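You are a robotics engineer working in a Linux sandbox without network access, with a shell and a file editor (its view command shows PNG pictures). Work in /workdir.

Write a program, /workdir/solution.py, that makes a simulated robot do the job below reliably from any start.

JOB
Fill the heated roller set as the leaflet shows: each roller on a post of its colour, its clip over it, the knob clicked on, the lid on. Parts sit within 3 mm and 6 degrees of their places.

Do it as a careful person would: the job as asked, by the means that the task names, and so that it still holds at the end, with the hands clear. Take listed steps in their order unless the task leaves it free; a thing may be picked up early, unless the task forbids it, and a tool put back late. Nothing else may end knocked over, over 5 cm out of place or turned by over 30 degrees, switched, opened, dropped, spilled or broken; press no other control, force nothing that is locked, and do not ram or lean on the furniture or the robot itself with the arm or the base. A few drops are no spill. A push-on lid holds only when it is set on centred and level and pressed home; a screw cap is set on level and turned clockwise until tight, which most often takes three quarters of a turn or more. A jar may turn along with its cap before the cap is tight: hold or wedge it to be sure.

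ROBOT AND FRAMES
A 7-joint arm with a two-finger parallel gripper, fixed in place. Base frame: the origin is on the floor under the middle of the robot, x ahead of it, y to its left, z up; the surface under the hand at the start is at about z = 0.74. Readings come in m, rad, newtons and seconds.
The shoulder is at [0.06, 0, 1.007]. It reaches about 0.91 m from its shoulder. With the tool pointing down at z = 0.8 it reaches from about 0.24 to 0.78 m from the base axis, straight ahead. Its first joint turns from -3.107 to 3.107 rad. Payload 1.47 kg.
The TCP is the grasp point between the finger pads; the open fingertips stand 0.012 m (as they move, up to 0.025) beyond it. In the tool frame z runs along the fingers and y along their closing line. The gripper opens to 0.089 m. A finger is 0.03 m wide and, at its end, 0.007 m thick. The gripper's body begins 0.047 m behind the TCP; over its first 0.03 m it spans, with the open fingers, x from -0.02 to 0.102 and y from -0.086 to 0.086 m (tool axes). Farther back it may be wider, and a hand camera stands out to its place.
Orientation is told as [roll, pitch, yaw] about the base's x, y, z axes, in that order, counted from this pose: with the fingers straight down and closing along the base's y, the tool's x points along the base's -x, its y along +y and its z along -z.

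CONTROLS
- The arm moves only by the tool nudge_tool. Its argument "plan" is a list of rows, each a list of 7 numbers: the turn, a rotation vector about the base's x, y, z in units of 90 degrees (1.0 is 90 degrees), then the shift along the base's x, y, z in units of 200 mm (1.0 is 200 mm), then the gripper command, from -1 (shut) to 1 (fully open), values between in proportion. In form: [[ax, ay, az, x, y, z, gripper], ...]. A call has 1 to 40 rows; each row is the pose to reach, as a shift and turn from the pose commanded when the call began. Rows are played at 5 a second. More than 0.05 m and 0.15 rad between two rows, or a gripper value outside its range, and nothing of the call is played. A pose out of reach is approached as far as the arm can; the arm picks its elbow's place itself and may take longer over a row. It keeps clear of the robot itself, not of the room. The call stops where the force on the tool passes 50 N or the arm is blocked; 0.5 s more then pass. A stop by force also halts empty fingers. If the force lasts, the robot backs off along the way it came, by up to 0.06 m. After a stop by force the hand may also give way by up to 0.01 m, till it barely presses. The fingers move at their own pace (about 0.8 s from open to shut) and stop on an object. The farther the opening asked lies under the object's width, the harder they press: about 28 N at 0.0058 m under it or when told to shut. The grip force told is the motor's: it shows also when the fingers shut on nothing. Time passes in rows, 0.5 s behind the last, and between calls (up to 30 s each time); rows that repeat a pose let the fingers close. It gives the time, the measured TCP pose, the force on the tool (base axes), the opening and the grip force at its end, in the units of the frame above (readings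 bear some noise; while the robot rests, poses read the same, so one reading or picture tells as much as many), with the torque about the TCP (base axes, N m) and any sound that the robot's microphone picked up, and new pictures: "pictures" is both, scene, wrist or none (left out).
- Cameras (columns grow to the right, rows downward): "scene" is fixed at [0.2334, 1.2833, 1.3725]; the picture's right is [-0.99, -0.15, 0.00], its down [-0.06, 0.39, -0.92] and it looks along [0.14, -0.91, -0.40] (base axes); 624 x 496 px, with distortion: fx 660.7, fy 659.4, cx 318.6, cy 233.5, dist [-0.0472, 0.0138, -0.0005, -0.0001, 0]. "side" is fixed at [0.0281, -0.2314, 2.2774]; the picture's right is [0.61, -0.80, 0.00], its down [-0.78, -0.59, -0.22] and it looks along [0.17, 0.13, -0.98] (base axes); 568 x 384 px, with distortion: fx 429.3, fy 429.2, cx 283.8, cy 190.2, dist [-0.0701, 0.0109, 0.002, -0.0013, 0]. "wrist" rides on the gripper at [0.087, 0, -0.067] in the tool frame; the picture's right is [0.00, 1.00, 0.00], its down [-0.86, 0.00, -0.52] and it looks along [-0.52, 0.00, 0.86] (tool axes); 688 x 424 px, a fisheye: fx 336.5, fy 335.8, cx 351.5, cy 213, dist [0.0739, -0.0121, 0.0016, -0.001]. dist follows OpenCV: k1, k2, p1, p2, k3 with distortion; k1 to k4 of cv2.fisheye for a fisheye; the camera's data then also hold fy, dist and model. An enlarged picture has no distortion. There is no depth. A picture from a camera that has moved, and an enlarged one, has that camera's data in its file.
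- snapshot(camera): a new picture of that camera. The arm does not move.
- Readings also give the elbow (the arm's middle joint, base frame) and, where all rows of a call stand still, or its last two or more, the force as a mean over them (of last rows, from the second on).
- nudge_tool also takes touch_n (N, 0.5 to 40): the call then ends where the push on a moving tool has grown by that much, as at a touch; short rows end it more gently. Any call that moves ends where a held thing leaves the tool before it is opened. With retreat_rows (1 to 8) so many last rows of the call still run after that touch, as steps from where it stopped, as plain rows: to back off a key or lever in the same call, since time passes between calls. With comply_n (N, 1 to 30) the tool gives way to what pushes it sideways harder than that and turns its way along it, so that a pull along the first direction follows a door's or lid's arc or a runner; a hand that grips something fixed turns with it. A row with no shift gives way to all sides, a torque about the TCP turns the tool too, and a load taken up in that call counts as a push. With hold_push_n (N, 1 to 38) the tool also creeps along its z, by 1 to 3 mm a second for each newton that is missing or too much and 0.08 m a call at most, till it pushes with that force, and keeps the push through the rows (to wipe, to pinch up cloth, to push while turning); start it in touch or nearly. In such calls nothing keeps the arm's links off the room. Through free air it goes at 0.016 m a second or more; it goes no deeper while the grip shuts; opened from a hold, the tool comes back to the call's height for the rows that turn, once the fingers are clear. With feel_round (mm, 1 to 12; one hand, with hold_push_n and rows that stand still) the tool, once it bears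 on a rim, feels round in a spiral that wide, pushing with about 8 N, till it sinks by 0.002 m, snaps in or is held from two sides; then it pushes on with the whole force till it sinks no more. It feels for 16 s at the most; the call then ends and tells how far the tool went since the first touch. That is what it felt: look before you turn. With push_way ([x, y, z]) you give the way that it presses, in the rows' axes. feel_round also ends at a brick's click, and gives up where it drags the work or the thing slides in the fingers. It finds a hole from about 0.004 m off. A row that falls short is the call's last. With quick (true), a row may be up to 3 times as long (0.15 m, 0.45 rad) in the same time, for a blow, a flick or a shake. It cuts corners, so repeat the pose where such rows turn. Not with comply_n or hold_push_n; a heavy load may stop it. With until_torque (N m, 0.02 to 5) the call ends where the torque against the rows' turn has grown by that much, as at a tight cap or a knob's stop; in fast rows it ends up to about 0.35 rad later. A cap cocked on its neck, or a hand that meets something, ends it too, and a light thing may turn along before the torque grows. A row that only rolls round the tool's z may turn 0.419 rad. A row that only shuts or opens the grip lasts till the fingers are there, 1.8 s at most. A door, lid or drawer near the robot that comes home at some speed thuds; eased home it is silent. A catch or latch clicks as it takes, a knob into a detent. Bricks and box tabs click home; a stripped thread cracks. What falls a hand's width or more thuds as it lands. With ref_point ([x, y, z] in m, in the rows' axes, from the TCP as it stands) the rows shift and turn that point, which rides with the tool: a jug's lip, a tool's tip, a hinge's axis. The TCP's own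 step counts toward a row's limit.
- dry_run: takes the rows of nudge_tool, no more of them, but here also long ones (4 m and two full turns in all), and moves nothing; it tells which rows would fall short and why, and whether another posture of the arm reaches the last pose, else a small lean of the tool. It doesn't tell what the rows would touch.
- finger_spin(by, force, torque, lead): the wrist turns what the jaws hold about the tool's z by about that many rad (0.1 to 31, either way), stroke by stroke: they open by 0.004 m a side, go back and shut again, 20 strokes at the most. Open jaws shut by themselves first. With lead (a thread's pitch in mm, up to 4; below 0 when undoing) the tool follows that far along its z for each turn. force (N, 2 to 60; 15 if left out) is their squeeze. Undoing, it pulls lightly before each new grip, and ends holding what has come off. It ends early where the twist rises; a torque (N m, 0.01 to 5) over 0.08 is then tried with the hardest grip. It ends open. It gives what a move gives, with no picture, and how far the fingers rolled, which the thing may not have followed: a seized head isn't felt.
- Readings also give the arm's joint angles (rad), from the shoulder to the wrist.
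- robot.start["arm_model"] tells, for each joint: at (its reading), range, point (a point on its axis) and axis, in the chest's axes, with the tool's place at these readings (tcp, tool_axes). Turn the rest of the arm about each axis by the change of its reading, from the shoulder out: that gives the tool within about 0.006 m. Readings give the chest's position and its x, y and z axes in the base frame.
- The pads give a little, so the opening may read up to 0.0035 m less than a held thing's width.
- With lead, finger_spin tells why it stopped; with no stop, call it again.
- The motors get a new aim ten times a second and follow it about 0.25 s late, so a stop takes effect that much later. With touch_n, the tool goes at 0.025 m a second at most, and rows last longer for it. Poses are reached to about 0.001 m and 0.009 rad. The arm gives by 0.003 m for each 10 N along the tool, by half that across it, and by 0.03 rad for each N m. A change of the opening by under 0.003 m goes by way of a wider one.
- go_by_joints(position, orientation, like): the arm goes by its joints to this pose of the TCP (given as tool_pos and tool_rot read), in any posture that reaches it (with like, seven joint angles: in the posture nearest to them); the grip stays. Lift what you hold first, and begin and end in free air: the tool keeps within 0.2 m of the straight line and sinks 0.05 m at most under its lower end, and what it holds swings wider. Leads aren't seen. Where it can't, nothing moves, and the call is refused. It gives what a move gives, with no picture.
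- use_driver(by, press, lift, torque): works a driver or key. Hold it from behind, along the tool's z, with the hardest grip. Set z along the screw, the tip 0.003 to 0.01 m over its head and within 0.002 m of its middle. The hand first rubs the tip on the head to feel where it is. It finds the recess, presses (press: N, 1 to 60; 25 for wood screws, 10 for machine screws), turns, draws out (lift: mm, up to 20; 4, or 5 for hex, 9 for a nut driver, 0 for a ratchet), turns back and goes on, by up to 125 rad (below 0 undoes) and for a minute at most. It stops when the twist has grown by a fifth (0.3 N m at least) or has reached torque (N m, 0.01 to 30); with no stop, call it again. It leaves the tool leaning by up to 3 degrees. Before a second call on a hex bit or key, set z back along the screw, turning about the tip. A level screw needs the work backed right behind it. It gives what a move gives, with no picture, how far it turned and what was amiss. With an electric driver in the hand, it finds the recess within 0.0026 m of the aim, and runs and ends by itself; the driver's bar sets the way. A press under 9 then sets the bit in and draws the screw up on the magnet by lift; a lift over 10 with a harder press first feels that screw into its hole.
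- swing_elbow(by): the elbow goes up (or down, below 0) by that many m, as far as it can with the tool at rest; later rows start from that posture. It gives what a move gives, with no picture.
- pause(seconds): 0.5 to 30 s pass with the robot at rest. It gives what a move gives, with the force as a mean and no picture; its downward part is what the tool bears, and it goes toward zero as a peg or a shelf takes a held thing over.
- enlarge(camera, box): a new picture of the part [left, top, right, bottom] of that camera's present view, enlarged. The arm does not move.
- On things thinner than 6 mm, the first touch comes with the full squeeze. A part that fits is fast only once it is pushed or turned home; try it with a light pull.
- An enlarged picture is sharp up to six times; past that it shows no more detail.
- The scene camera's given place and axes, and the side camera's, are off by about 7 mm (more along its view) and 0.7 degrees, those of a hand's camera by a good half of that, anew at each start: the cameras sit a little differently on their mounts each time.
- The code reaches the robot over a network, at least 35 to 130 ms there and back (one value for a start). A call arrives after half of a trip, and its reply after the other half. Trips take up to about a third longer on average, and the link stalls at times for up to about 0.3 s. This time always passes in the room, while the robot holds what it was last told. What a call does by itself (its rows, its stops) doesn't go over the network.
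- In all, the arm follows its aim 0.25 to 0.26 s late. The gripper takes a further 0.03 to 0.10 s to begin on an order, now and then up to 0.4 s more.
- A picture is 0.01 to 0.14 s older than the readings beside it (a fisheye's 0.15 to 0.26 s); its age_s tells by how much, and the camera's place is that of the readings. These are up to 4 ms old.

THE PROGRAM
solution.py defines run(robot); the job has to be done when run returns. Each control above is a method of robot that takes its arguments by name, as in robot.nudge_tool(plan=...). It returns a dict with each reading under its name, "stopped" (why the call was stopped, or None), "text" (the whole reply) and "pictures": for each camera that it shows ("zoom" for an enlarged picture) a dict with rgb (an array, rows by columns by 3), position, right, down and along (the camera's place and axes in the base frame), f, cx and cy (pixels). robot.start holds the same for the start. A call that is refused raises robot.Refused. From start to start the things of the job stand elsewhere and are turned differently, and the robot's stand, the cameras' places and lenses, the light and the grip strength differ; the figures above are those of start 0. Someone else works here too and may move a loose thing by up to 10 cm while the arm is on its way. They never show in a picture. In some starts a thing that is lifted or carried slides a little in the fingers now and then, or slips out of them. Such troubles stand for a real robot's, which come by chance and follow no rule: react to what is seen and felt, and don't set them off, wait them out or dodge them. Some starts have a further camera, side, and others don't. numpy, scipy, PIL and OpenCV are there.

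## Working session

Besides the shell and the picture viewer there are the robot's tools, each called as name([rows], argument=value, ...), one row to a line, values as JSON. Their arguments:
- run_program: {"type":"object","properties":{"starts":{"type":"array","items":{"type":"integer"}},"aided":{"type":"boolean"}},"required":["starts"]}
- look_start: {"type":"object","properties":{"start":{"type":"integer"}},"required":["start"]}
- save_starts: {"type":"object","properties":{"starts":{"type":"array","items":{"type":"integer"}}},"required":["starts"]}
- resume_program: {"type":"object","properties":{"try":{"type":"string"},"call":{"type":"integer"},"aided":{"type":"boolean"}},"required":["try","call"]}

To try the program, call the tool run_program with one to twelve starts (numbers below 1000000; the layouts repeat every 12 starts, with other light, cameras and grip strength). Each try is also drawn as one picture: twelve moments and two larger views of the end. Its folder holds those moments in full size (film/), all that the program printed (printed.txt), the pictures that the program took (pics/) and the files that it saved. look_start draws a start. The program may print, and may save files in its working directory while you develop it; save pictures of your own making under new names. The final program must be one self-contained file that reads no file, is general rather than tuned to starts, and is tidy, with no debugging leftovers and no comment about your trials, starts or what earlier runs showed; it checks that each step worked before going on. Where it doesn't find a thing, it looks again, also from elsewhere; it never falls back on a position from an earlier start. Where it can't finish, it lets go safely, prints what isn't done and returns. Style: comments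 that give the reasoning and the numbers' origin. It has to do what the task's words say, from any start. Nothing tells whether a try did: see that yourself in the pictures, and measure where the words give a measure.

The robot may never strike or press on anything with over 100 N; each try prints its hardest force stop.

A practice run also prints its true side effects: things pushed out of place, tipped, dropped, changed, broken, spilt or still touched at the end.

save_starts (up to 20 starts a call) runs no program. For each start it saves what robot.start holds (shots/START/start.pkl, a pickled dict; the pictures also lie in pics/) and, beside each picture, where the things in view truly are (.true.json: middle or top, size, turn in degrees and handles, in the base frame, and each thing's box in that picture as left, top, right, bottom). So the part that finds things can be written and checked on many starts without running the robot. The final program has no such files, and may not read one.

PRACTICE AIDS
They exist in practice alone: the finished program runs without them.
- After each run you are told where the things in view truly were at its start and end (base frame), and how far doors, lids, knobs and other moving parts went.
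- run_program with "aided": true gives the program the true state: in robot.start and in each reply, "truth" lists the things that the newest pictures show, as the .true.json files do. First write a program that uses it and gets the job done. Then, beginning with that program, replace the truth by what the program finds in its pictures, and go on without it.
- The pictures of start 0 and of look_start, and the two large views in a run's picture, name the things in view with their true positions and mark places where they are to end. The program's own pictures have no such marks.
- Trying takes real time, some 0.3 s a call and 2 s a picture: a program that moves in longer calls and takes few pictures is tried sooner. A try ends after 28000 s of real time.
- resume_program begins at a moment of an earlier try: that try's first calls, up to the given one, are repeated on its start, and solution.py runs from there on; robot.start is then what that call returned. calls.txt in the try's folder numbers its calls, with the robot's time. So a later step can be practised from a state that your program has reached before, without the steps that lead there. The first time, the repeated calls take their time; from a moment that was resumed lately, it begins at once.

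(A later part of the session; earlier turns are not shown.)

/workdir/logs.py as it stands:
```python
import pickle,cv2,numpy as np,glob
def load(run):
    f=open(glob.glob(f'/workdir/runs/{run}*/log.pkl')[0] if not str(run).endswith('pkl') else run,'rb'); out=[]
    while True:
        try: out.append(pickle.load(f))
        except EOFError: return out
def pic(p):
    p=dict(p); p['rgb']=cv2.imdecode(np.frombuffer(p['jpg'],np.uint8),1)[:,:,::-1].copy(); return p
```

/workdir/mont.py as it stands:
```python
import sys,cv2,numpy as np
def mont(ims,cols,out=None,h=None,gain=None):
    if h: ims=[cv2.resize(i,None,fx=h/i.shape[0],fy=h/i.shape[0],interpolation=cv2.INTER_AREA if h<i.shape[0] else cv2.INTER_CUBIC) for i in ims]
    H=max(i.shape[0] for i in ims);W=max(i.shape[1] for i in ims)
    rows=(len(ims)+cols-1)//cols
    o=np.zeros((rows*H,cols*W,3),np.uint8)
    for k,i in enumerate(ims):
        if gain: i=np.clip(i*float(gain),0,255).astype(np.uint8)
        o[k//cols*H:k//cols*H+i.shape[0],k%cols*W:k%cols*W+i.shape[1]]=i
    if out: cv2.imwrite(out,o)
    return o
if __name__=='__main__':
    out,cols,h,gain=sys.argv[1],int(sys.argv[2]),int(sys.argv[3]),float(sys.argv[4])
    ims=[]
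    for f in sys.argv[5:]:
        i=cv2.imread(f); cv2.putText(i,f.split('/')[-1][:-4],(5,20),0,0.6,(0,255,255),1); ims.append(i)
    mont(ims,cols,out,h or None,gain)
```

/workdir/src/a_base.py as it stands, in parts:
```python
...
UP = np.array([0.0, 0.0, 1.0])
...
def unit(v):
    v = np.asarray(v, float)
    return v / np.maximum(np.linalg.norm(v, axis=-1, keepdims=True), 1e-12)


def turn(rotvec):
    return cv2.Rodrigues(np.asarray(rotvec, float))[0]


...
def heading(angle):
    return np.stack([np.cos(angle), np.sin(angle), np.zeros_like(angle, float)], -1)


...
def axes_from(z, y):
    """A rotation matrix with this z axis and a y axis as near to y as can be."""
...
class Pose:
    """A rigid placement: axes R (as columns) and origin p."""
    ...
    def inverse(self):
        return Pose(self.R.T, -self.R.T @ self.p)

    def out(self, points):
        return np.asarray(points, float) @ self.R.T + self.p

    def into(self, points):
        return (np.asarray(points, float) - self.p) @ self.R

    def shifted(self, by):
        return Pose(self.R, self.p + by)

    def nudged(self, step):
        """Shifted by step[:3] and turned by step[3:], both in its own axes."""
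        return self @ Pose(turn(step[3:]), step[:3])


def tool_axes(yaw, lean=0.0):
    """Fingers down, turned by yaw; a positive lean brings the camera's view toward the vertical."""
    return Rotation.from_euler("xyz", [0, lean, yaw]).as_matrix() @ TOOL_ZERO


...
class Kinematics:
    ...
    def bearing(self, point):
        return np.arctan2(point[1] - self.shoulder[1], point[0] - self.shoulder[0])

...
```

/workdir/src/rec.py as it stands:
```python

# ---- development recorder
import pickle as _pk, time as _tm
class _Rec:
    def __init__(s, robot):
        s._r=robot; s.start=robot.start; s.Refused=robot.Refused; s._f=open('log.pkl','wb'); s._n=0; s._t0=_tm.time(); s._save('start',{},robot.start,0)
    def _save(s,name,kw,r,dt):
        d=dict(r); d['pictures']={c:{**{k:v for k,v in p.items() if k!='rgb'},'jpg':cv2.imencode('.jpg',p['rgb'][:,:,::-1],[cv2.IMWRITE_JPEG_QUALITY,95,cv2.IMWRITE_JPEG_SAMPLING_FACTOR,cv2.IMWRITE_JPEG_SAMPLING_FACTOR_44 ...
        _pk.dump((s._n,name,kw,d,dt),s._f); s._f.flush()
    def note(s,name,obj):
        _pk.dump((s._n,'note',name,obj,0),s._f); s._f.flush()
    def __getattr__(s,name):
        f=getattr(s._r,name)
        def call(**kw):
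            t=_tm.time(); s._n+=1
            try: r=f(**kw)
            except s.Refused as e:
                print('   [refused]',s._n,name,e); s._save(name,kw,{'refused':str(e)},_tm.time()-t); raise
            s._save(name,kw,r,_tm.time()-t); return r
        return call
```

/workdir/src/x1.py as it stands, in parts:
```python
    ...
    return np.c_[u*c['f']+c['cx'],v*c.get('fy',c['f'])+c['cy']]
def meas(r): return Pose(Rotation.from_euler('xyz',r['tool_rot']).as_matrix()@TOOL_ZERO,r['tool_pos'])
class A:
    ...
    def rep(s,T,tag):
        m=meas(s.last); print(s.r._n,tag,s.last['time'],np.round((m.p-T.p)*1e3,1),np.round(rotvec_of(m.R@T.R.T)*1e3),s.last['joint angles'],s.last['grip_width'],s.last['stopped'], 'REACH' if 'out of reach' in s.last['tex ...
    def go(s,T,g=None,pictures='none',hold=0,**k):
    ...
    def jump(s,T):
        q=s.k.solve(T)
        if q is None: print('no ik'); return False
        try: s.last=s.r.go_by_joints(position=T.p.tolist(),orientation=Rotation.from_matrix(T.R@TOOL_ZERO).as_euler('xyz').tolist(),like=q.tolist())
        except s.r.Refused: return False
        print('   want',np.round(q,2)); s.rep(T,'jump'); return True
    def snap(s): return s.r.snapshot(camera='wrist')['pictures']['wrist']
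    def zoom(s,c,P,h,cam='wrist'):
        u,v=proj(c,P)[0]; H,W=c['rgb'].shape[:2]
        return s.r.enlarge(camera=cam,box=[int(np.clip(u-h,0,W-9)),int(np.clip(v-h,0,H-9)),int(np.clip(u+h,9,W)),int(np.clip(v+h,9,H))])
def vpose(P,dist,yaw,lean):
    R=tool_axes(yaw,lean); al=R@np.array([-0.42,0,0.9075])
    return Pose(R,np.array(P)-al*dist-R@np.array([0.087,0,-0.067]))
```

View /workdir/v/a.png

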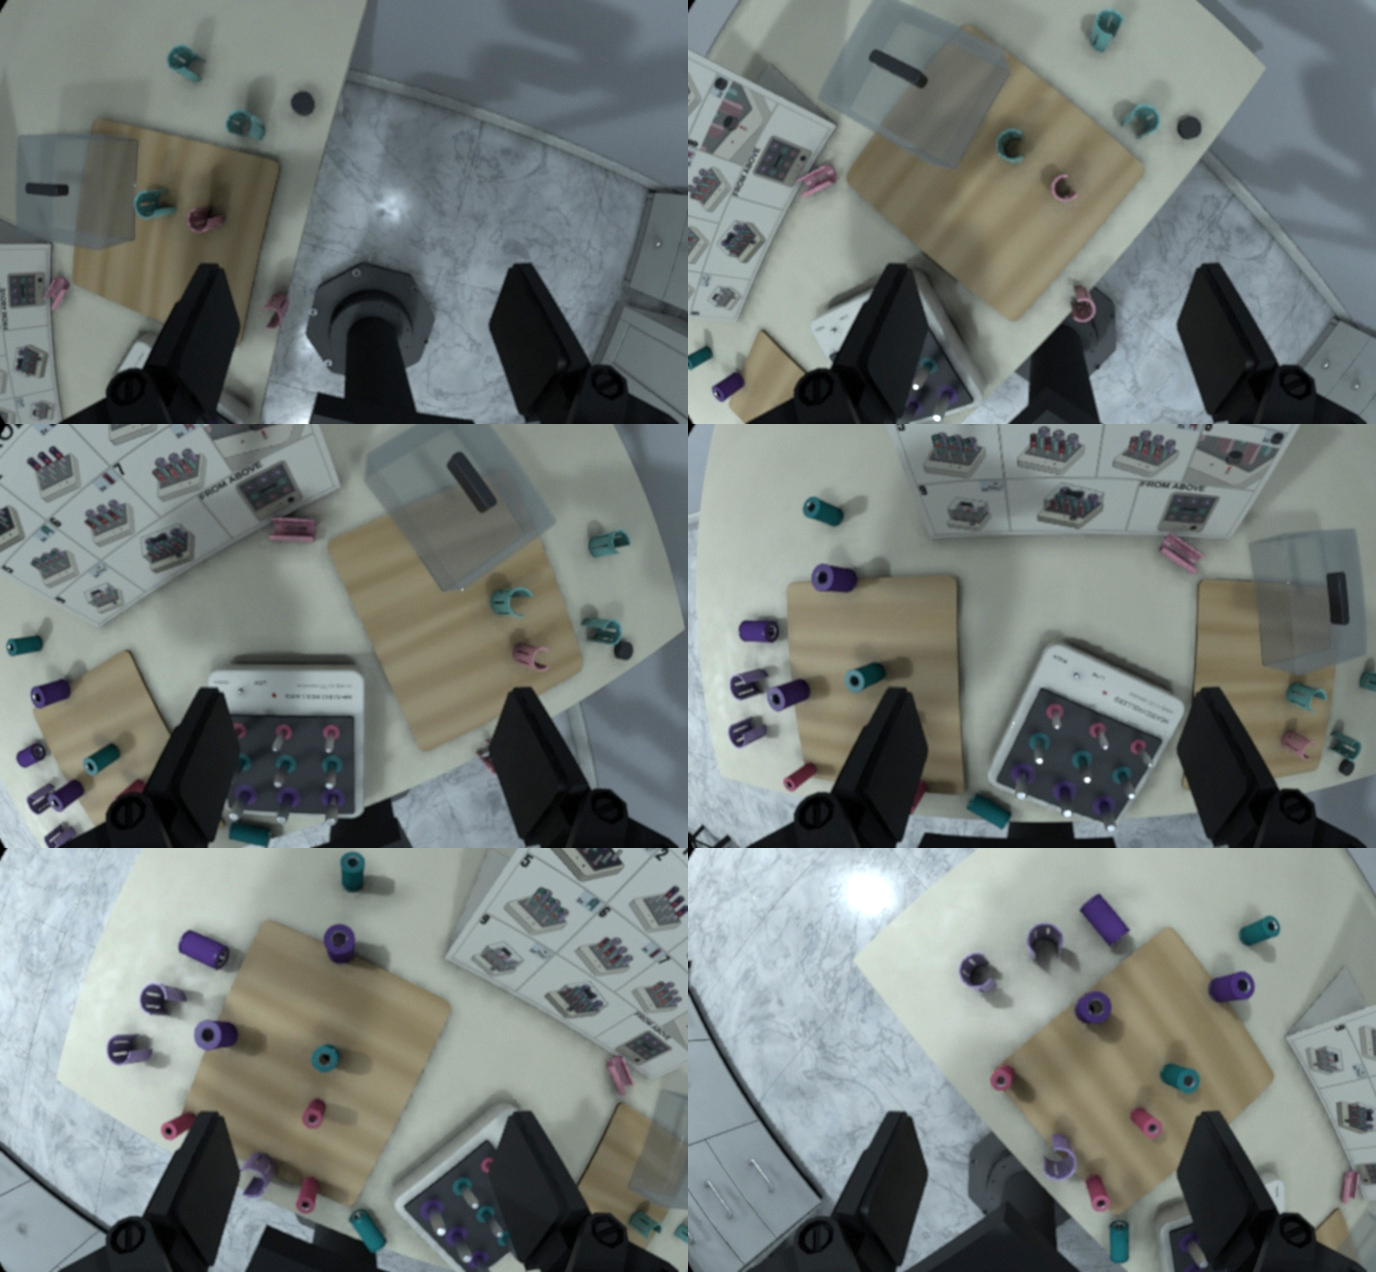

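View /workdir/v/b.png

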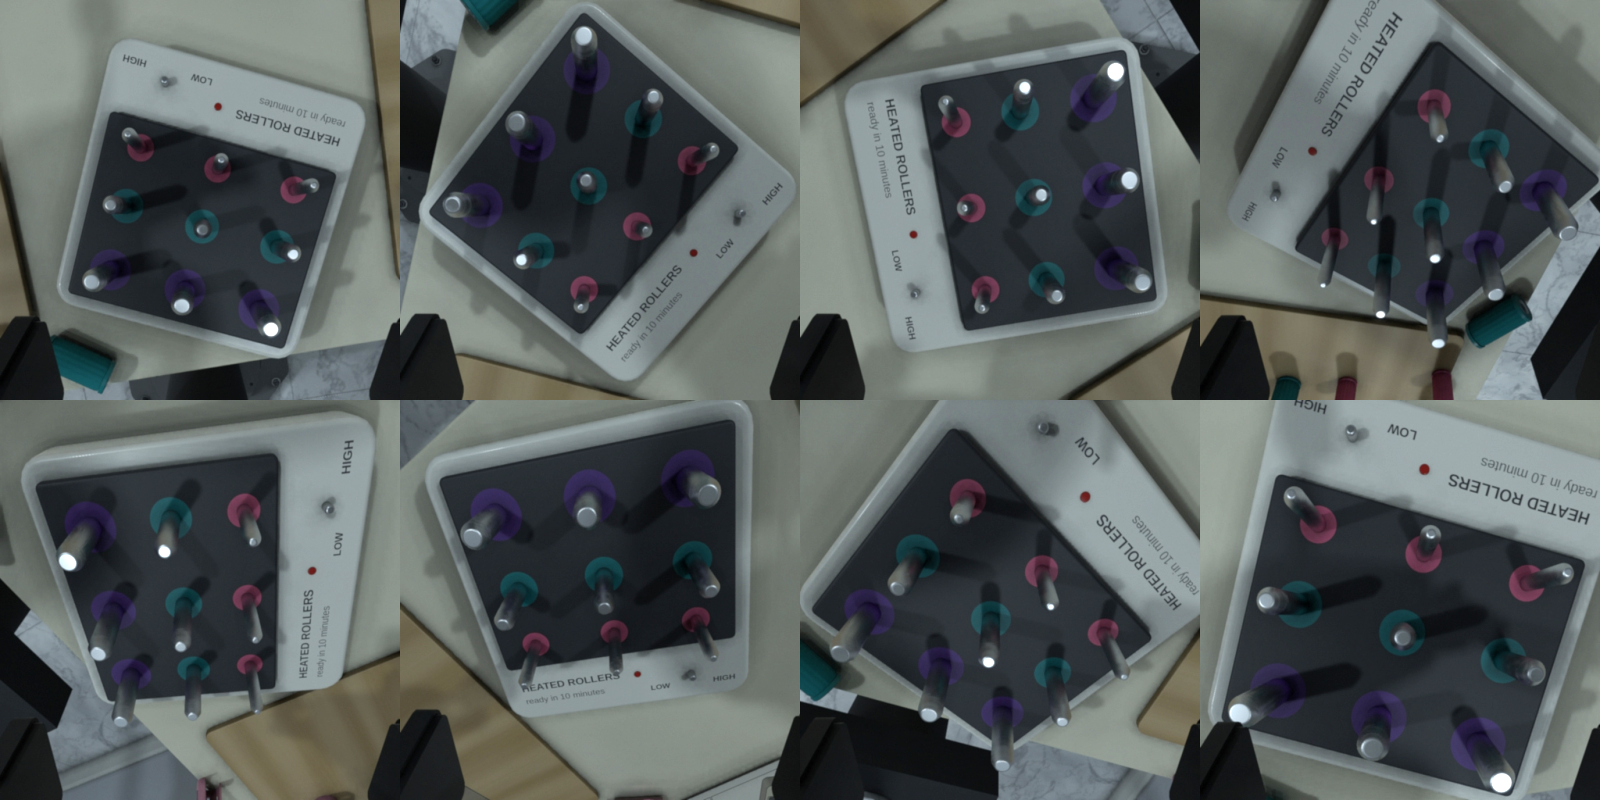

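```bash
cd /workdir; cat > src/b_view.py <<'EOF'


# ---------------------------------------------------------------- pictures

class View:
    """One picture with its camera. `given` is the camera's place as told, `pose` as calibrated."""

    def __init__(self, picture, mount_error=Pose()):
        self.rgb = np.ascontiguousarray(picture["rgb"])
        self.height, self.width = self.rgb.shape[:2]
        u, _, vt = np.linalg.svd(np.column_stack([picture[k] for k in ("right", "down", "along")]))
        self.given = Pose(u @ vt, picture["position"])
        self.pose = self.given @ mount_error
        self.focal = np.array([picture["f"], picture.get("fy", picture["f"])])
        self.centre = np.array([picture["cx"], picture["cy"]])
        self.fisheye = picture.get("model") == "fisheye"
        self.dist = np.array(picture.get("dist", np.zeros(5)), float)

    def _bend(self, angle):
        a2 = angle * angle
        k = self.dist
        return angle * (1 + a2 * (k[0] + a2 * (k[1] + a2 * (k[2] + a2 * k[3]))))

    def pixels(self, local):
        """Pixels of points given in the camera's own frame."""
        xy, z = local[..., :2], local[..., 2:]
        if self.fisheye:
            r = np.maximum(np.linalg.norm(xy, axis=-1, keepdims=True), 1e-9)
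            xy = xy / r * self._bend(np.minimum(np.arctan2(r, z), 1.5))
        else:
            xy = xy / np.maximum(z, 1e-3)
            r2 = np.minimum((xy * xy).sum(-1, keepdims=True), 1.0)
            xy = xy * (1 + r2 * (self.dist[0] + r2 * self.dist[1]))
        return xy * self.focal + self.centre

    def project(self, points):
        return self.pixels(self.pose.into(points))

    def rays(self, pixels):
        xy = (np.asarray(pixels, float) - self.centre) / self.focal
        r = np.maximum(np.linalg.norm(xy, axis=-1, keepdims=True), 1e-9)
        if self.fisheye:
            table = np.linspace(0, 1.5, 600)
            angle = np.interp(r, self._bend(table), table)
        else:
            angle = np.arctan(r / (1 + r * r * (self.dist[0] + r * r * self.dist[1])))
        return np.concatenate([xy / r * np.sin(angle), np.cos(angle)], -1) @ self.pose.R.T

    def on_level(self, pixels, z):
        rays = self.rays(pixels)
        return self.pose.p + rays * (z - self.pose.p[2]) / np.minimum(rays[..., 2:], -1e-3)

    def inside(self, pixels, margin=2):
        return ((pixels >= margin) & (pixels <= [self.width - 1 - margin, self.height - 1 - margin])).all(-1)


def sample(image, pixels):
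    """Bilinear values of an image at (..., 2) pixels."""
    h, w = image.shape[:2]
    x, y = np.clip(pixels[..., 0], 0, w - 1.001), np.clip(pixels[..., 1], 0, h - 1.001)
    i, j = y.astype(int), x.astype(int)
    a, b = y - i, x - j
    if image.ndim == 3:
        a, b = a[..., None], b[..., None]
    return ((1 - a) * ((1 - b) * image[i, j] + b * image[i, j + 1])
            + a * ((1 - b) * image[i + 1, j] + b * image[i + 1, j + 1]))
EOF
cat > cal0.py <<'EOF'
exec(open('src/a_base.py').read()); exec(open('src/b_view.py').read())
import logs,sys,pickle
from scipy.optimize import least_squares
np.set_printoptions(precision=3,suppress=True,linewidth=200)
L=logs.load('005')
cam=sys.argv[1]
V=[View(logs.pic(r['pictures'][cam])) for n,name,kw,r,dt in L if cam in r['pictures'] and n>10]
print([(v.focal[0],*v.centre) for v in V][:2])
def feat(rgb,k):
    r,g,b=[cv2.GaussianBlur(rgb[...,i].astype(np.float32),(0,0),1) for i in range(3)]
    return [r-g,g-r,b+0.5*r-1.5*g][k]
F=[[feat(v.rgb,k) for k in range(3)] for v in V]
# x: heater x,y,z,yaw | mount 6 | pitch, y0,y2, r0,r1,r2 | fscale | per-view 6
x=np.r_[0.393-0.906*0.012,-0.057+0.42*0.012,0.785,np.radians(65),np.zeros(6),0.06,-0.044,0.05,0.0095,0.0125,0.016,0,np.zeros(6*len(V))]
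ang=np.linspace(0,2*np.pi,48,endpoint=False)
def px(x,i,k,j,a,dr=0,dz=0):
    H=Pose(turn([0,0,x[3]]),x[:3]); c=np.stack([(j-1)*x[10],np.array([x[11],0,x[12]])[k],0*j+dz],-1)
    P=H.out(c+(x[13+k]+dr)[...,None]*heading(a)); v=V[i]
    C=v.given.nudged(x[4:10]).nudged(x[17+6*i:23+6*i])
    return (v.pixels(C.into(P))-v.centre)*(1+x[16])+v.centre
def measure(x,rng):
    obs=[]
    for i,v in enumerate(V):
        H=Pose(turn([0,0,x[3]]),x[:3]); C=H.into(v.given.p)
        posts=np.array([[(j-1)*x[10],[x[11],0,x[12]][k],[.0045,.0065,.0085][k]] for k in range(3) for j in range(3)])
        o=[]
        for k in range(3):
            for j in range(3):
                K=np.full(48,k);J=np.full(48,j)
                p=px(x,i,K,J,ang); t=unit(px(x,i,K,J,ang+1e-3)-p); n=np.c_[-t[:,1],t[:,0]]; n*=np.sign(((px(x,i,K,J,ang,1e-3)-p)*n).sum(1))[:,None]
                P=posts[k*3+j]*[1,1,0]+x[13+k]*heading(ang); Q=P+(C-P)*0.058/C[2]
                d=(Q-P)[:,None,:2]; w=posts[None,:,:2]-P[:,None,:2]; s=np.clip((w*d).sum(-1)/(d*d).sum(-1),0,1)
                vis=(np.linalg.norm(w-s[...,None]*d,axis=-1)>posts[:,2]+0.0015).all(1)&v.inside(p,8)
                R=rng*v.focal[0]/700
                S=np.linspace(-R,R,41); prof=sample(F[i][k],p[:,None]+S[:,None]*n[:,None]); g=-np.gradient(prof,S,axis=1)
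                m=np.clip(g.argmax(1),1,39); ar=np.arange(48); a_,b_,c_=g[ar,m-1],g[ar,m],g[ar,m+1]
                if rng<8:
                    w=np.maximum(g-0.3*b_[:,None],0); off=(w*S).sum(1)/(w.sum(1)+1e-9)
                else: off=S[m]
                ok=vis&(b_>2)
                o.append(np.c_[K,J,ang,p+off[:,None]*n,n][ok])
        obs.append(np.vstack(o))
    return obs
def res(x,obs): return [((px(x,i,o[:,0].astype(int),o[:,1].astype(int),o[:,2])-o[:,3:5])*o[:,5:7]).sum(1) for i,o in enumerate(obs)]
def fit(x,free,rng):
    obs=measure(x,rng)
    def f(y):
        z=x.copy(); z[free]=y; return np.concatenate(res(z,obs))
    s=least_squares(f,x[free],loss='soft_l1',f_scale=0.3,x_scale=1e-3); x=x.copy(); x[free]=s.x
    print(rng,np.array([np.median(abs(r))*1.48 for r in res(x,obs)]))
    return x
for rng in (25,15,8,5,5): x=fit(x,np.arange(16),rng)
print(x[:17]*1e3,np.degrees(x[3])); pickle.dump(x,open(f'cal_{cam}.pkl','wb'))
y=fit(x,np.arange(17),5); print(y[:17]*1e3)
y=fit(x,np.arange(17,len(x)),5); print(y[17:].reshape(-1,6)*1e3)
y=fit(x,np.array([17+6*i+k for i in range(len(V)) for k in range(3)]),5); print(y[17:].reshape(-1,6)[:,:3]*1e3)
EOF
python cal0.py zoom; python cal0.py wrist
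```

```text
[(np.float64(665.2), np.float64(342.5), np.float64(439.0)), (np.float64(666.6), np.float64(342.6), np.float64(434.2))]
25 [ 1.744  6.772 28.974  9.3    1.669 11.436  1.235  1.87 ]
15 [0.338 0.392 0.531 0.47  0.381 0.346 0.403 0.411]
8 [0.475 0.483 0.512 0.482 0.454 0.473 0.513 0.483]
5 [0.24  0.262 0.433 0.31  0.241 0.232 0.441 0.274]
5 [0.237 0.264 0.437 0.306 0.242 0.233 0.44  0.278]
[ 376.587  -49.845  787.915 1143.344   -4.066    5.864    6.598   -0.293   -5.507   -3.603   59.818  -44.876   50.86    10.111   12.991   15.971    0.   ] 65.50875832117887
5 [0.237 0.262 0.442 0.311 0.239 0.231 0.441 0.279]
[ 376.591  -49.847  787.912 1143.358   -4.065    5.861    6.576   -0.267   -5.502   -3.616   59.801  -44.863   50.846   10.108   12.987   15.967    0.399]
5 [0.199 0.181 0.158 0.193 0.157 0.152 0.15  0.149]
[[-0.386 -0.307 -0.01  -0.782  1.373  0.435]
 [-1.706 -0.336 -0.018 -1.345  5.718  0.911]
 [ 0.046 -0.556 -0.218 -2.001  0.336  0.656]
 [-0.565 -0.522  0.178 -1.733  1.686 -0.094]
 [-1.214  0.019 -0.244 -0.447  4.03   2.071]
 [-1.036 -0.823 -0.389 -3.588  3.63   1.357]
 [-0.826  0.031  0.153  0.791  2.762  1.345]
 [-0.277  0.147  0.092  0.589  1.547  0.622]]
5 [0.192 0.201 0.174 0.219 0.191 0.202 0.174 0.168]
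[[ 0.038 -0.07  -0.003]
 [-0.067  0.024  0.106]
 [ 0.168  0.018 -0.133]
 [-0.109 -0.03   0.113]
 [-0.024  0.109 -0.159]
 [ 0.014  0.14  -0.262]
 [-0.086 -0.17   0.146]
 [ 0.078  0.018  0.081]]
[(np.float64(336.5), np.float64(351.5), np.float64(213.0)), (np.float64(336.5), np.float64(351.5), np.float64(213.0))]
25 [0.989 3.141 8.237 3.004 1.047 3.506 0.868 1.   ]
15 [0.402 0.396 0.398 0.424 0.382 0.37  0.345 0.392]
8 [0.36  0.315 0.426 0.348 0.335 0.314 0.487 0.317]
5 [0.195 0.164 0.197 0.189 0.207 0.154 0.173 0.152]
5 [0.19  0.162 0.194 0.189 0.208 0.154 0.171 0.149]
[ 376.516  -49.83   787.899 1144.296   -4.485    6.055    5.059   -1.85    -2.468   -4.006   60.209  -45.187   51.162   10.28    13.104   16.078    0.   ] 65.56330800333419
5 [0.188 0.166 0.202 0.177 0.202 0.141 0.176 0.15 ]
[ 376.593  -49.865  787.866 1144.478   -4.487    5.962    4.834   -1.468   -2.338   -4.159   59.894  -44.953   50.889   10.23    13.04    15.996    6.151]
5 [0.155 0.155 0.149 0.166 0.161 0.145 0.143 0.127]
[[-0.455  0.121  0.125  0.769  1.539  0.471]
 [-1.509  0.919  0.305  3.256  5.123  0.95 ]
 [-0.359  0.31   0.258  1.046  1.755  0.338]
 [-0.317 -0.149  0.036 -0.405  0.992 -0.215]
 [-1.014 -0.139 -0.315 -1.146  3.163  1.913]
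 [-0.484 -0.488 -0.282 -2.21   1.605  0.6  ]
 [-0.723 -0.335  0.014 -0.923  2.56   1.501]
 [ 0.082  0.096  0.097  0.408 -0.174 -0.159]]
5 [0.163 0.165 0.148 0.166 0.163 0.144 0.16  0.134]
[[ 0.021 -0.109  0.107]
 [-0.021 -0.006  0.166]
 [ 0.142  0.029  0.151]
 [-0.049 -0.04   0.013]
 [-0.057  0.158 -0.252]
 [-0.018  0.109 -0.199]
 [-0.024 -0.088 -0.017]
 [ 0.04   0.005  0.092]]
```

```bash
cd /workdir; cat > src/x2.py <<'EOF'

def run(robot):
    robot=_Rec(robot); a=A(robot); k=a.k
    sc=robot.start['pictures']['scene']
    P=np.array([0.45,0.35,1.0]); d=unit(P+[0,0,0.05]-sc['position']); side=unit(np.cross(d,UP)); down=np.cross(d,side)
    T=Pose(axes_from(down,-side),P)
    a.jump(T)
    for g in (1,0.1,-0.35,-0.75):
        a.go(T,g=g,hold=4); a.zoom(sc,T.out([0,0,-0.05]),65,'scene')
    T=Pose(axes_from(down,d),P)
    a.jump(T); a.go(T,g=-0.3,hold=4); a.zoom(sc,T.out([0.04,0,-0.05]),65,'scene'); a.zoom(sc,T.out([0.0,0,-0.15]),150,'scene')
    a.go(T,g=1)
    def look(P,dist,yaw,lean,h):
        T=vpose(P,dist,k.bearing(P)+np.pi+yaw,lean)
        if a.jump(T): a.zoom(a.snap(),P,h)
    look([0.458,0.475,0.77],0.2,0,0.43,55)
    look([0.458,0.475,0.77],0.2,0,-0.4,70)
    look([0.458,0.475,0.77],0.2,1.8,-0.3,70)
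    look([0.541,0.451,0.757],0.22,0,0.43,65)
    look([0.482,0.237,0.79],0.2,0,0.43,50)
    look([0.413,0.221,0.79],0.2,0,0.43,50)
    look([0.498,-0.04,0.78],0.22,0,0.43,50)
    look([0.498,-0.04,0.79],0.22,1.2,-0.3,50)
    look([0.285,-0.585,0.75],0.23,0,0.43,50)
    look([0.285,-0.585,0.75],0.23,0,-0.3,50)
    look([0.63,-0.38,0.8],0.3,0,0.43,140)
    look([0.63,-0.38,0.8],0.3,-2.6,-0.2,140)
    look([0.63,-0.38,0.8],0.3,-1.2,-0.2,140)
    print('real',_tm.time()-robot._t0); print(' '*3000)
EOF
cat src/a_base.py src/rec.py src/x1.py src/x2.py > solution.py
```

```text
(no output)
```

run_program(starts=[0], aided=true)

```text
start 0: the program ran to its end; ended at 40 s after 44 calls; force stops 0; side effects: none; picture: runs/006_start0/film.png
truly, at the start (base frame, m): roller heater middle [0.393, -0.057, 0.79], turned 65.0 degrees; small heated roller middle [0.314, 0.38, 0.779], turned -59.0 degrees; small roller clip middle [0.251, -0.304, 0.768], turned 120.0 degrees; small heated roller middle [0.413, 0.221, 0.779], turned -169.0 degrees; small roller clip middle [0.368, -0.4, 0.776], turned -19.0 degrees; small heated roller middle [0.306, 0.184, 0.779], turned 97.0 degrees; small roller clip middle [0.647, -0.186, 0.752], turned -30.0 degrees; medium heated roller middle [0.71, 0.309, 0.771], turned -179.0 degrees; medium roller clip middle [0.447, -0.399, 0.776], turned -48.0 degrees; medium heated roller middle [0.274, 0.079, 0.754], turned -35.0 degrees; medium roller clip middle [0.458, -0.594, 0.768], turned -84.0 degrees; medium heated roller middle [0.482, 0.237, 0.779], turned 17.0 degrees; medium roller clip middle [0.347, -0.53, 0.768], turned -176.0 degrees; large heated roller middle [0.613, 0.28, 0.779], turned 70.0 degrees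; large roller clip middle [0.458, 0.475, 0.768], turned -28.0 degrees; large heated roller middle [0.541, 0.451, 0.757], turned 179.0 degrees
truly, at the end (base frame, m): roller heater middle [0.393, -0.057, 0.79], turned 65.0 degrees; small heated roller middle [0.314, 0.38, 0.779], turned -59.0 degrees; small roller clip middle [0.251, -0.304, 0.768], turned 120.0 degrees; small heated roller middle [0.413, 0.221, 0.779], turned -169.0 degrees; small roller clip middle [0.368, -0.4, 0.776], turned -19.0 degrees; small heated roller middle [0.306, 0.184, 0.779], turned 97.0 degrees; small roller clip middle [0.647, -0.186, 0.752], turned -30.0 degrees; medium heated roller middle [0.71, 0.309, 0.771], turned -179.0 degrees; medium roller clip middle [0.447, -0.399, 0.776], turned -48.0 degrees; medium heated roller middle [0.274, 0.079, 0.754], turned -35.0 degrees; medium roller clip middle [0.458, -0.594, 0.768], turned -84.0 degrees; medium heated roller middle [0.482, 0.237, 0.779], turned 17.0 degrees; medium roller clip middle [0.347, -0.53, 0.768], turned -176.0 degrees; large heated roller middle [0.613, 0.28, 0.779], turned 70.0 degrees; large roller clip middle [0.458, 0.475, 0.768], turned -28.0 degrees; large heated roller middle [0.541, 0.451, 0.757], turned 179.0 degrees
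```

```bash
cd /workdir; grep -E "refused|no ik|REACH" runs/006*/printed.txt; cat > g.py <<'EOF'
exec(open('src/a_base.py').read()); exec(open('src/b_view.py').read()); exec(open('src/x1.py').read())
import logs
from mont import mont
L=logs.load('006'); ims=[];ims2=[]
for n,name,kw,r,dt in L:
    if 'tool_pos' in r: T=meas(r); gw=r['grip_width']
    if 'zoom' in r['pictures']:
        v=View(logs.pic(r['pictures']['zoom'])); im=np.clip(255*(v.rgb[:,:,::-1]/255.)**0.6,0,255).astype(np.uint8).copy()
        if kw['camera']=='scene':
            ax=1 if len(ims)<4 else 0; st=0.01 if len(ims)<5 else 0.05
            for a in np.arange(-20,21):
                for z in np.arange(-20,4):
                    P=np.zeros(3);P[ax]=a*st;P[2]=z*st
                    cv2.circle(im,tuple(np.round(v.project(T.out(P))).astype(int).tolist()),2 if a%5==0 and z%5==0 else 1,(0,0,255) if a==0 or z==0 else (0,255,255),-1)
            cv2.putText(im,str(gw),(5,20),0,.7,(0,255,0),2); ims.append(im)
        else: cv2.putText(im,str(n),(5,30),0,1,(0,255,0),2); ims2.append(im)
mont(ims,3,'v/a.png'); mont(ims2,5,'v/b.png',380)
EOF
python g.py
```

```text
no ik
no ik
no ik
```

View /workdir/v/a.png

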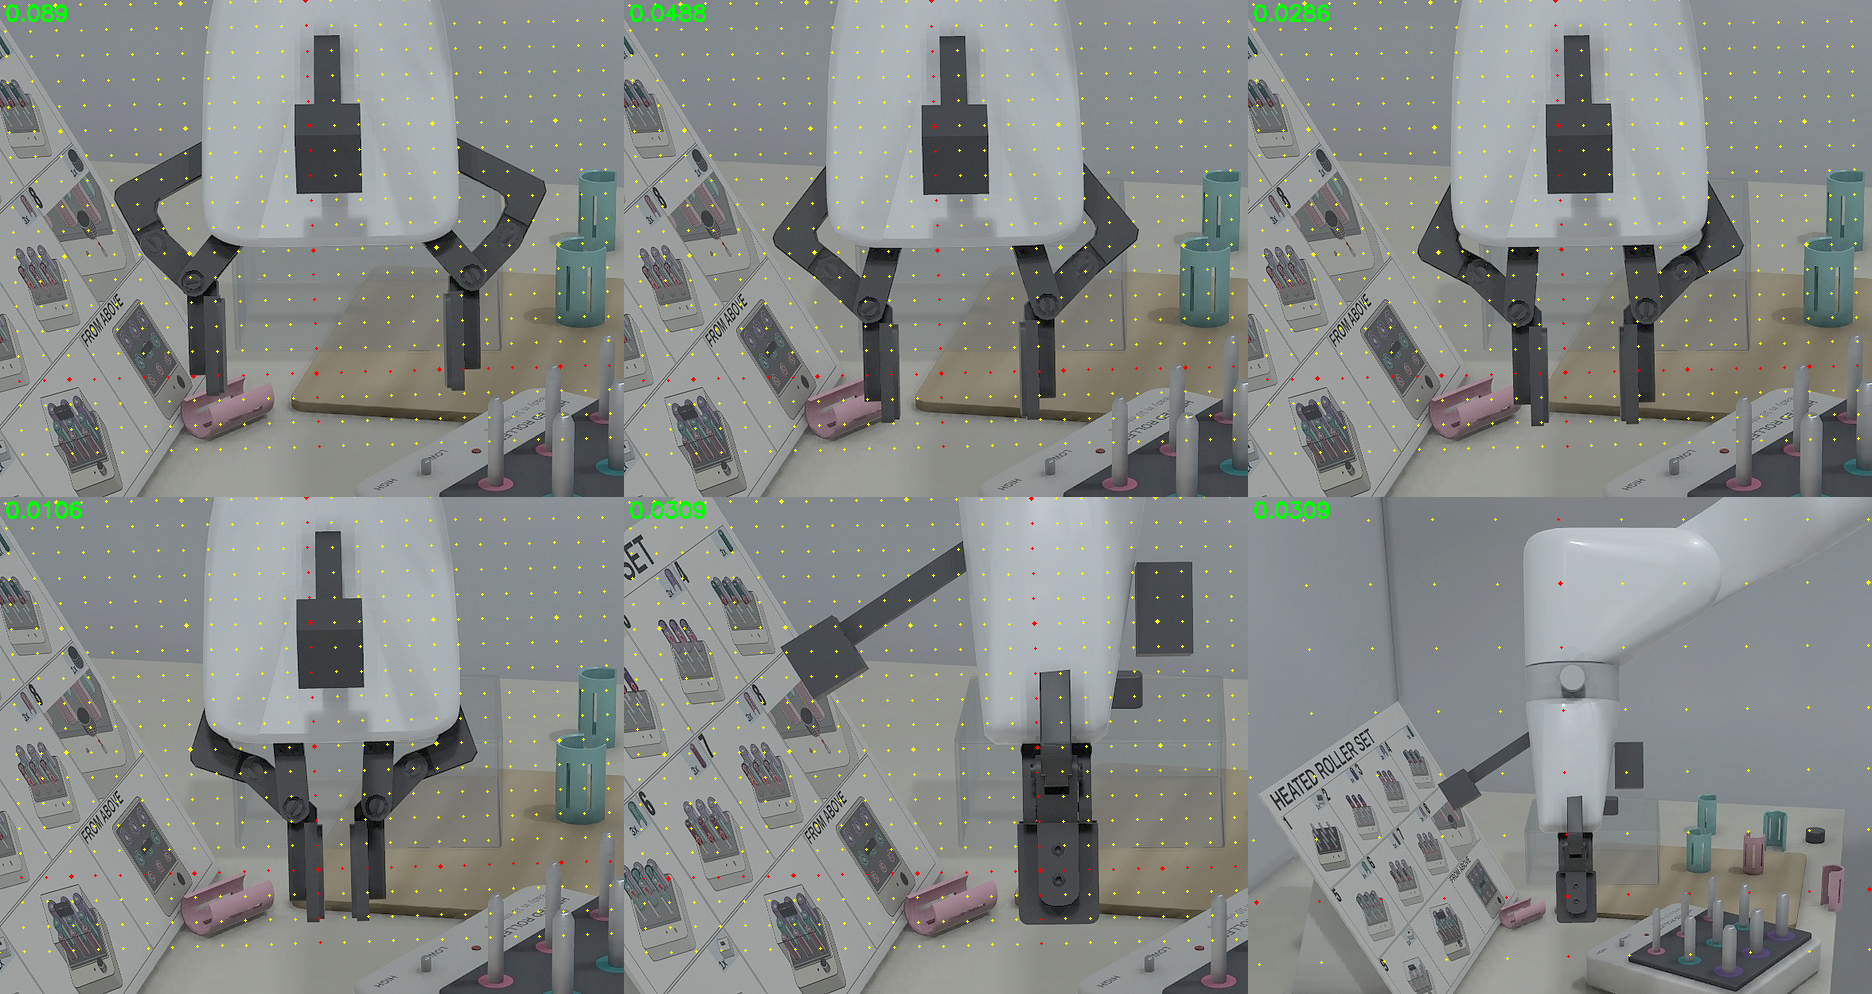

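View /workdir/v/b.png

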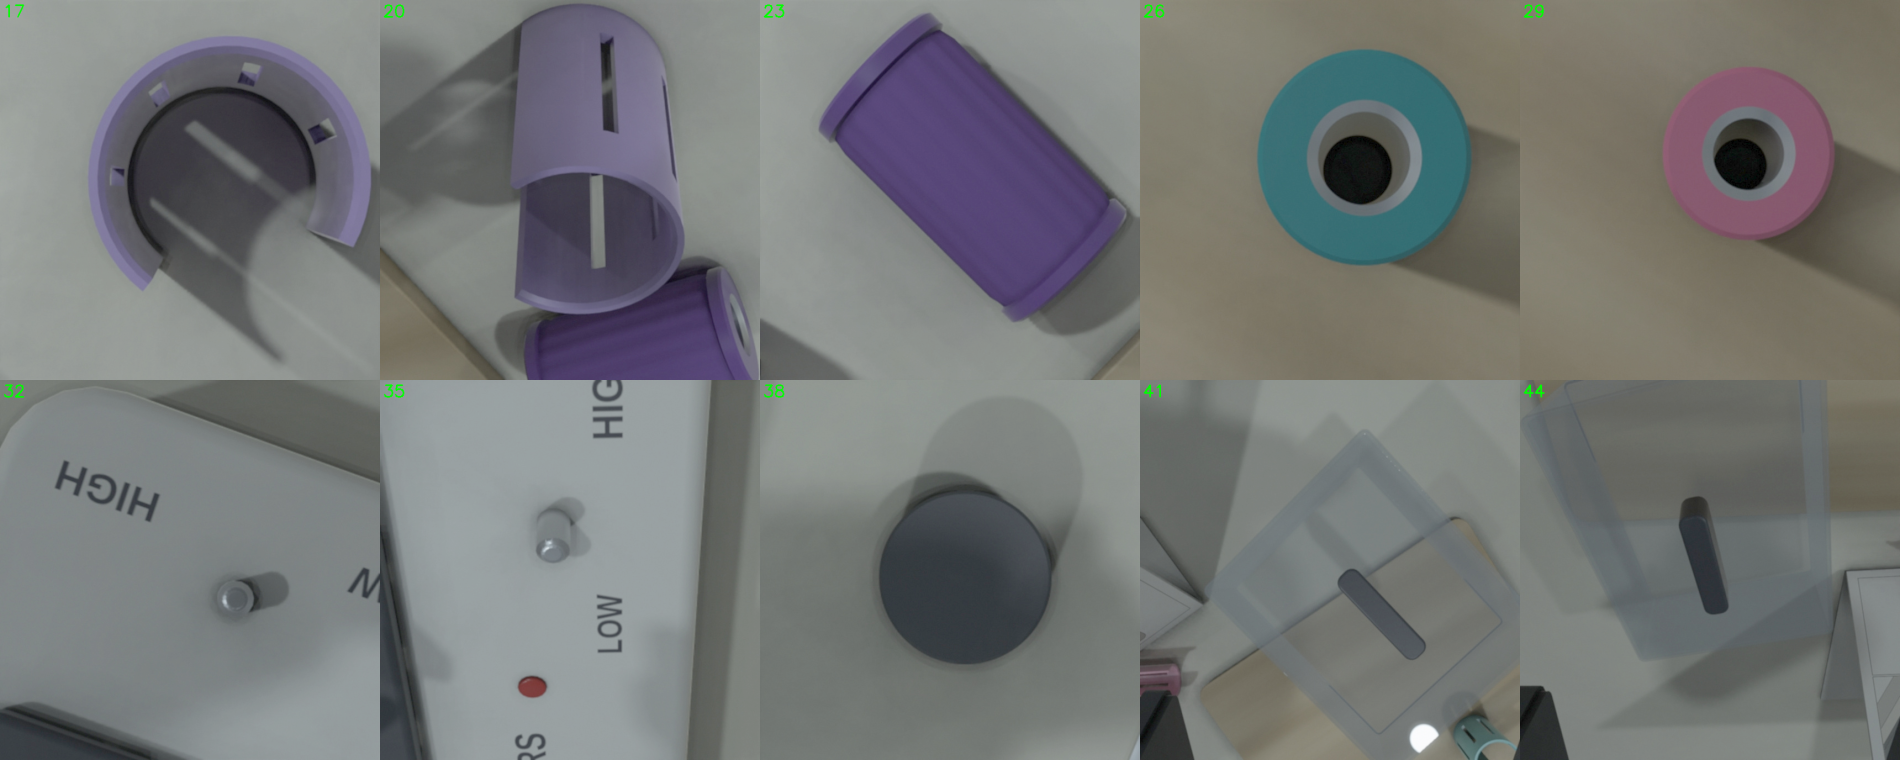

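```bash
cd /workdir; cat > src/x2.py <<'EOF'

def run(robot):
    robot=_Rec(robot); a=A(robot); k=a.k
    print(_tm.ctime())
    truth=robot.start['truth']; H=np.array(truth[0]['centre'])
    az0=k.bearing(H)
    robot.note('phase','survey')
    for i,az in enumerate(az0+np.radians(np.arange(-72,73,18))):
        r,lean=[(0.44,0.45),(0.58,0.62)][i%2]
        R=tool_axes(np.pi+az,lean); cam=k.shoulder*[1,1,0]+r*heading(az)+[0,0,1.22]
        if a.jump(Pose(R,cam-R@[0.087,0,-0.067])): a.snap()
    robot.note('phase','cal')
    for yaw,lean,d in [(-2.6,0.0,0.26),(-1.3,0.43,0.3),(0,-0.1,0.27),(1.3,0.43,0.24),(2.6,0.0,0.3)]:
        T=vpose(H,d,az0+np.pi+yaw,lean)
        if not a.jump(T): continue
        robot.enlarge(camera='wrist',box=[200,25,500,325])
    def look(P,dist,yaw,lean,h):
        T=vpose(P,dist,yaw,lean); T.p[2]=max(T.p[2],0.87)
        if not a.jump(T): return
        c=dict(robot.start['pictures']['wrist']); m=meas(a.last); m0=meas(robot.start); D=m@m0.inverse()
        c['position']=D.out(c['position'])
        for q in ('right','down','along'): c[q]=D.R@c[q]
        a.zoom(c,P,h)
    for i,t in enumerate(truth[1:]):
        P=np.array(t['centre']); b=k.bearing(P)
        if t['tilt']>0:
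            robot.note('phase',t)
            a.jump(meas(a.last).shifted([0,0,0.12]))
            for yaw in (-2.4,-0.8,0.8,2.4): look(P,0.26,b+np.pi+yaw,-0.1,70)
            a.jump(meas(a.last).shifted([0,0,0.12]))
    print('real',_tm.time()-robot._t0); print(' '*3000)
EOF
cat src/a_base.py src/rec.py src/x1.py src/x2.py > solution.py
```

```text
(no output)
```

run_program(starts=[0,1,2,6], aided=true)

```text
start 0: the program ran to its end; ended at 78 s after 53 calls; force stops 0; side effects: none; picture: runs/007_start0/film.png
truly, at the start (base frame, m): roller heater middle [0.393, -0.057, 0.79], turned 65.0 degrees; small heated roller middle [0.314, 0.38, 0.779], turned -59.0 degrees; small roller clip middle [0.251, -0.304, 0.768], turned 120.0 degrees; small heated roller middle [0.413, 0.221, 0.779], turned -169.0 degrees; small roller clip middle [0.368, -0.4, 0.776], turned -19.0 degrees; small heated roller middle [0.306, 0.184, 0.779], turned 97.0 degrees; small roller clip middle [0.647, -0.186, 0.752], turned -30.0 degrees; medium heated roller middle [0.71, 0.309, 0.771], turned -179.0 degrees; medium roller clip middle [0.447, -0.399, 0.776], turned -48.0 degrees; medium heated roller middle [0.274, 0.079, 0.754], turned -35.0 degrees; medium roller clip middle [0.458, -0.594, 0.768], turned -84.0 degrees; medium heated roller middle [0.482, 0.237, 0.779], turned 17.0 degrees; medium roller clip middle [0.347, -0.53, 0.768], turned -176.0 degrees; large heated roller middle [0.613, 0.28, 0.779], turned 70.0 degrees; large roller clip middle [0.458, 0.475, 0.768], turned -28.0 degrees; large heated roller middle [0.541, 0.451, 0.757], turned 179.0 degrees
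truly, at the end (base frame, m): roller heater middle [0.393, -0.057, 0.79], turned 65.0 degrees; small heated roller middle [0.314, 0.38, 0.779], turned -59.0 degrees; small roller clip middle [0.251, -0.304, 0.768], turned 120.0 degrees; small heated roller middle [0.413, 0.221, 0.779], turned -169.0 degrees; small roller clip middle [0.368, -0.4, 0.776], turned -19.0 degrees; small heated roller middle [0.306, 0.184, 0.779], turned 97.0 degrees; small roller clip middle [0.647, -0.186, 0.752], turned -30.0 degrees; medium heated roller middle [0.71, 0.309, 0.771], turned -179.0 degrees; medium roller clip middle [0.447, -0.399, 0.776], turned -48.0 degrees; medium heated roller middle [0.274, 0.079, 0.754], turned -35.0 degrees; medium roller clip middle [0.458, -0.594, 0.768], turned -84.0 degrees; medium heated roller middle [0.482, 0.237, 0.779], turned 17.0 degrees; medium roller clip middle [0.347, -0.53, 0.768], turned -176.0 degrees; large heated roller middle [0.613, 0.28, 0.779], turned 70.0 degrees; large roller clip middle [0.458, 0.475, 0.768], turned -28.0 degrees; large heated roller middle [0.541, 0.451, 0.757], turned 179.0 degrees

start 1: the program ran to its end; ended at 94 s after 61 calls; force stops 0; side effects: none; picture: runs/007_start1/film.png
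truly, at the start (base frame, m): roller heater middle [0.432, 0.305, 0.79], turned -38.0 degrees; small heated roller middle [0.106, 0.636, 0.771], turned 128.0 degrees; small roller clip middle [0.615, 0.002, 0.776], turned 124.0 degrees; small heated roller middle [0.11, 0.454, 0.779], turned 24.0 degrees; small roller clip middle [0.549, 0.218, 0.752], turned 49.0 degrees; small heated roller middle [0.075, 0.39, 0.771], turned -108.0 degrees; small roller clip middle [0.457, -0.01, 0.768], turned 142.0 degrees; medium heated roller middle [0.229, 0.494, 0.779], turned 129.0 degrees; medium roller clip middle [0.808, -0.029, 0.755], turned -153.0 degrees; medium heated roller middle [-0.022, 0.559, 0.771], turned 84.0 degrees; medium roller clip middle [0.396, 0.078, 0.768], turned 142.0 degrees; medium heated roller middle [0.096, 0.694, 0.771], turned -66.0 degrees; medium roller clip middle [0.686, -0.139, 0.755], turned -83.0 degrees; large heated roller middle [0.345, 0.553, 0.779], turned 42.0 degrees; large roller clip middle [0.227, 0.26, 0.757], turned -132.0 degrees; large heated roller middle [0.244, 0.648, 0.779], turned 174.0 degrees
truly, at the end (base frame, m): roller heater middle [0.432, 0.305, 0.79], turned -38.0 degrees; small heated roller middle [0.106, 0.636, 0.771], turned 128.0 degrees; small roller clip middle [0.615, 0.002, 0.776], turned 124.0 degrees; small heated roller middle [0.11, 0.454, 0.779], turned 24.0 degrees; small roller clip middle [0.549, 0.218, 0.752], turned 49.0 degrees; small heated roller middle [0.075, 0.39, 0.771], turned -108.0 degrees; small roller clip middle [0.457, -0.01, 0.768], turned 142.0 degrees; medium heated roller middle [0.229, 0.494, 0.779], turned 129.0 degrees; medium roller clip middle [0.808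, -0.029, 0.755], turned -153.0 degrees; medium heated roller middle [-0.022, 0.559, 0.771], turned 84.0 degrees; medium roller clip middle [0.396, 0.078, 0.768], turned 142.0 degrees; medium heated roller middle [0.096, 0.694, 0.771], turned -66.0 degrees; medium roller clip middle [0.686, -0.139, 0.755], turned -83.0 degrees; large heated roller middle [0.345, 0.553, 0.779], turned 42.0 degrees; large roller clip middle [0.227, 0.26, 0.757], turned -132.0 degrees; large heated roller middle [0.244, 0.648, 0.779], turned 174.0 degrees

start 2: the program ran to its end; ended at 93 s after 58 calls; force stops 0; side effects: none; picture: runs/007_start2/film.png
truly, at the start (base frame, m): roller heater middle [0.493, -0.049, 0.79], turned -91.0 degrees; small heated roller middle [0.282, 0.228, 0.771], turned -74.0 degrees; small roller clip middle [0.268, -0.335, 0.768], turned -25.0 degrees; small heated roller middle [0.265, 0.016, 0.771], turned 20.0 degrees; small roller clip middle [0.33, -0.444, 0.776], turned -152.0 degrees; small heated roller middle [0.488, 0.445, 0.771], turned -153.0 degrees; small roller clip middle [0.485, -0.56, 0.752], turned 173.0 degrees; medium heated roller middle [0.665, 0.303, 0.754], turned -86.0 degrees; medium roller clip middle [0.303, -0.095, 0.768], turned 56.0 degrees; medium heated roller middle [0.668, 0.235, 0.771], turned -40.0 degrees; medium roller clip middle [0.273, -0.428, 0.768], turned 89.0 degrees; medium heated roller middle [0.587, 0.08, 0.772], turned 141.0 degrees; medium roller clip middle [0.572, -0.233, 0.776], turned -113.0 degrees; large heated roller middle [0.721, 0.309, 0.771], turned 12.0 degrees; large roller clip middle [0.422, 0.084, 0.772], turned 154.0 degrees; large heated roller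 middle [0.305, 0.445, 0.771], turned -93.0 degrees
truly, at the end (base frame, m): roller heater middle [0.493, -0.049, 0.79], turned -91.0 degrees; small heated roller middle [0.282, 0.228, 0.771], turned -74.0 degrees; small roller clip middle [0.268, -0.335, 0.768], turned -25.0 degrees; small heated roller middle [0.265, 0.016, 0.771], turned 20.0 degrees; small roller clip middle [0.33, -0.444, 0.776], turned -152.0 degrees; small heated roller middle [0.488, 0.445, 0.771], turned -153.0 degrees; small roller clip middle [0.485, -0.56, 0.752], turned 173.0 degrees; medium heated roller middle [0.665, 0.303, 0.754], turned -86.0 degrees; medium roller clip middle [0.303, -0.095, 0.768], turned 56.0 degrees; medium heated roller middle [0.668, 0.235, 0.771], turned -40.0 degrees; medium roller clip middle [0.273, -0.428, 0.768], turned 89.0 degrees; medium heated roller middle [0.587, 0.08, 0.772], turned 141.0 degrees; medium roller clip middle [0.572, -0.233, 0.776], turned -113.0 degrees; large heated roller middle [0.721, 0.309, 0.771], turned 12.0 degrees; large roller clip middle [0.422, 0.084, 0.772], turned 154.0 degrees; large heated roller middle [0.305, 0.445, 0.771], turned -93.0 degrees

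start 6: the program ran to its end; ended at 75 s after 52 calls; force stops 0; side effects: none; picture: runs/007_start6/film.png
truly, at the start (base frame, m): roller heater middle [0.528, 0.394, 0.79], turned -46.0 degrees; small heated roller middle [0.456, 0.505, 0.77], turned -98.0 degrees; small roller clip middle [0.827, 0.023, 0.776], turned 26.0 degrees; small heated roller middle [0.261, 0.397, 0.779], turned 30.0 degrees; small roller clip middle [0.465, 0.166, 0.768], turned 102.0 degrees; small heated roller middle [0.464, 0.774, 0.771], turned 103.0 degrees; small roller clip middle [0.653, 0.279, 0.768], turned -130.0 degrees; medium heated roller middle [0.44, 0.239, 0.771], turned -122.0 degrees; medium roller clip middle [0.656, -0.011, 0.776], turned 80.0 degrees; medium heated roller middle [0.346, 0.568, 0.779], turned -168.0 degrees; medium roller clip middle [0.598, 0.199, 0.755], turned -40.0 degrees; medium heated roller middle [0.223, 0.806, 0.771], turned -33.0 degrees; medium roller clip middle [0.71, -0.131, 0.755], turned 143.0 degrees; large heated roller middle [0.318, 0.275, 0.771], turned 18.0 degrees; large roller clip middle [0.154, 0.503, 0.776], turned -115.0 degrees; large heated roller middle [0.153, 0.705, 0.771], turned 132.0 degrees
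truly, at the end (base frame, m): roller heater middle [0.528, 0.394, 0.79], turned -46.0 degrees; small heated roller middle [0.456, 0.505, 0.77], turned -98.0 degrees; small roller clip middle [0.827, 0.023, 0.776], turned 26.0 degrees; small heated roller middle [0.261, 0.397, 0.779], turned 30.0 degrees; small roller clip middle [0.465, 0.166, 0.768], turned 102.0 degrees; small heated roller middle [0.464, 0.774, 0.771], turned 103.0 degrees; small roller clip middle [0.653, 0.279, 0.768], turned -130.0 degrees; medium heated roller middle [0.44, 0.239, 0.771], turned -122.0 degrees; medium roller clip middle [0.656, -0.011, 0.776], turned 80.0 degrees; medium heated roller middle [0.346, 0.568, 0.779], turned -168.0 degrees; medium roller clip middle [0.598, 0.199, 0.755], turned -40.0 degrees; medium heated roller middle [0.223, 0.806, 0.771], turned -33.0 degrees; medium roller clip middle [0.71, -0.131, 0.755], turned 143.0 degrees; large heated roller middle [0.318, 0.275, 0.771], turned 18.0 degrees; large roller clip middle [0.154, 0.503, 0.776], turned -115.0 degrees; large heated roller middle [0.153, 0.705, 0.771], turned 132.0 degrees
```

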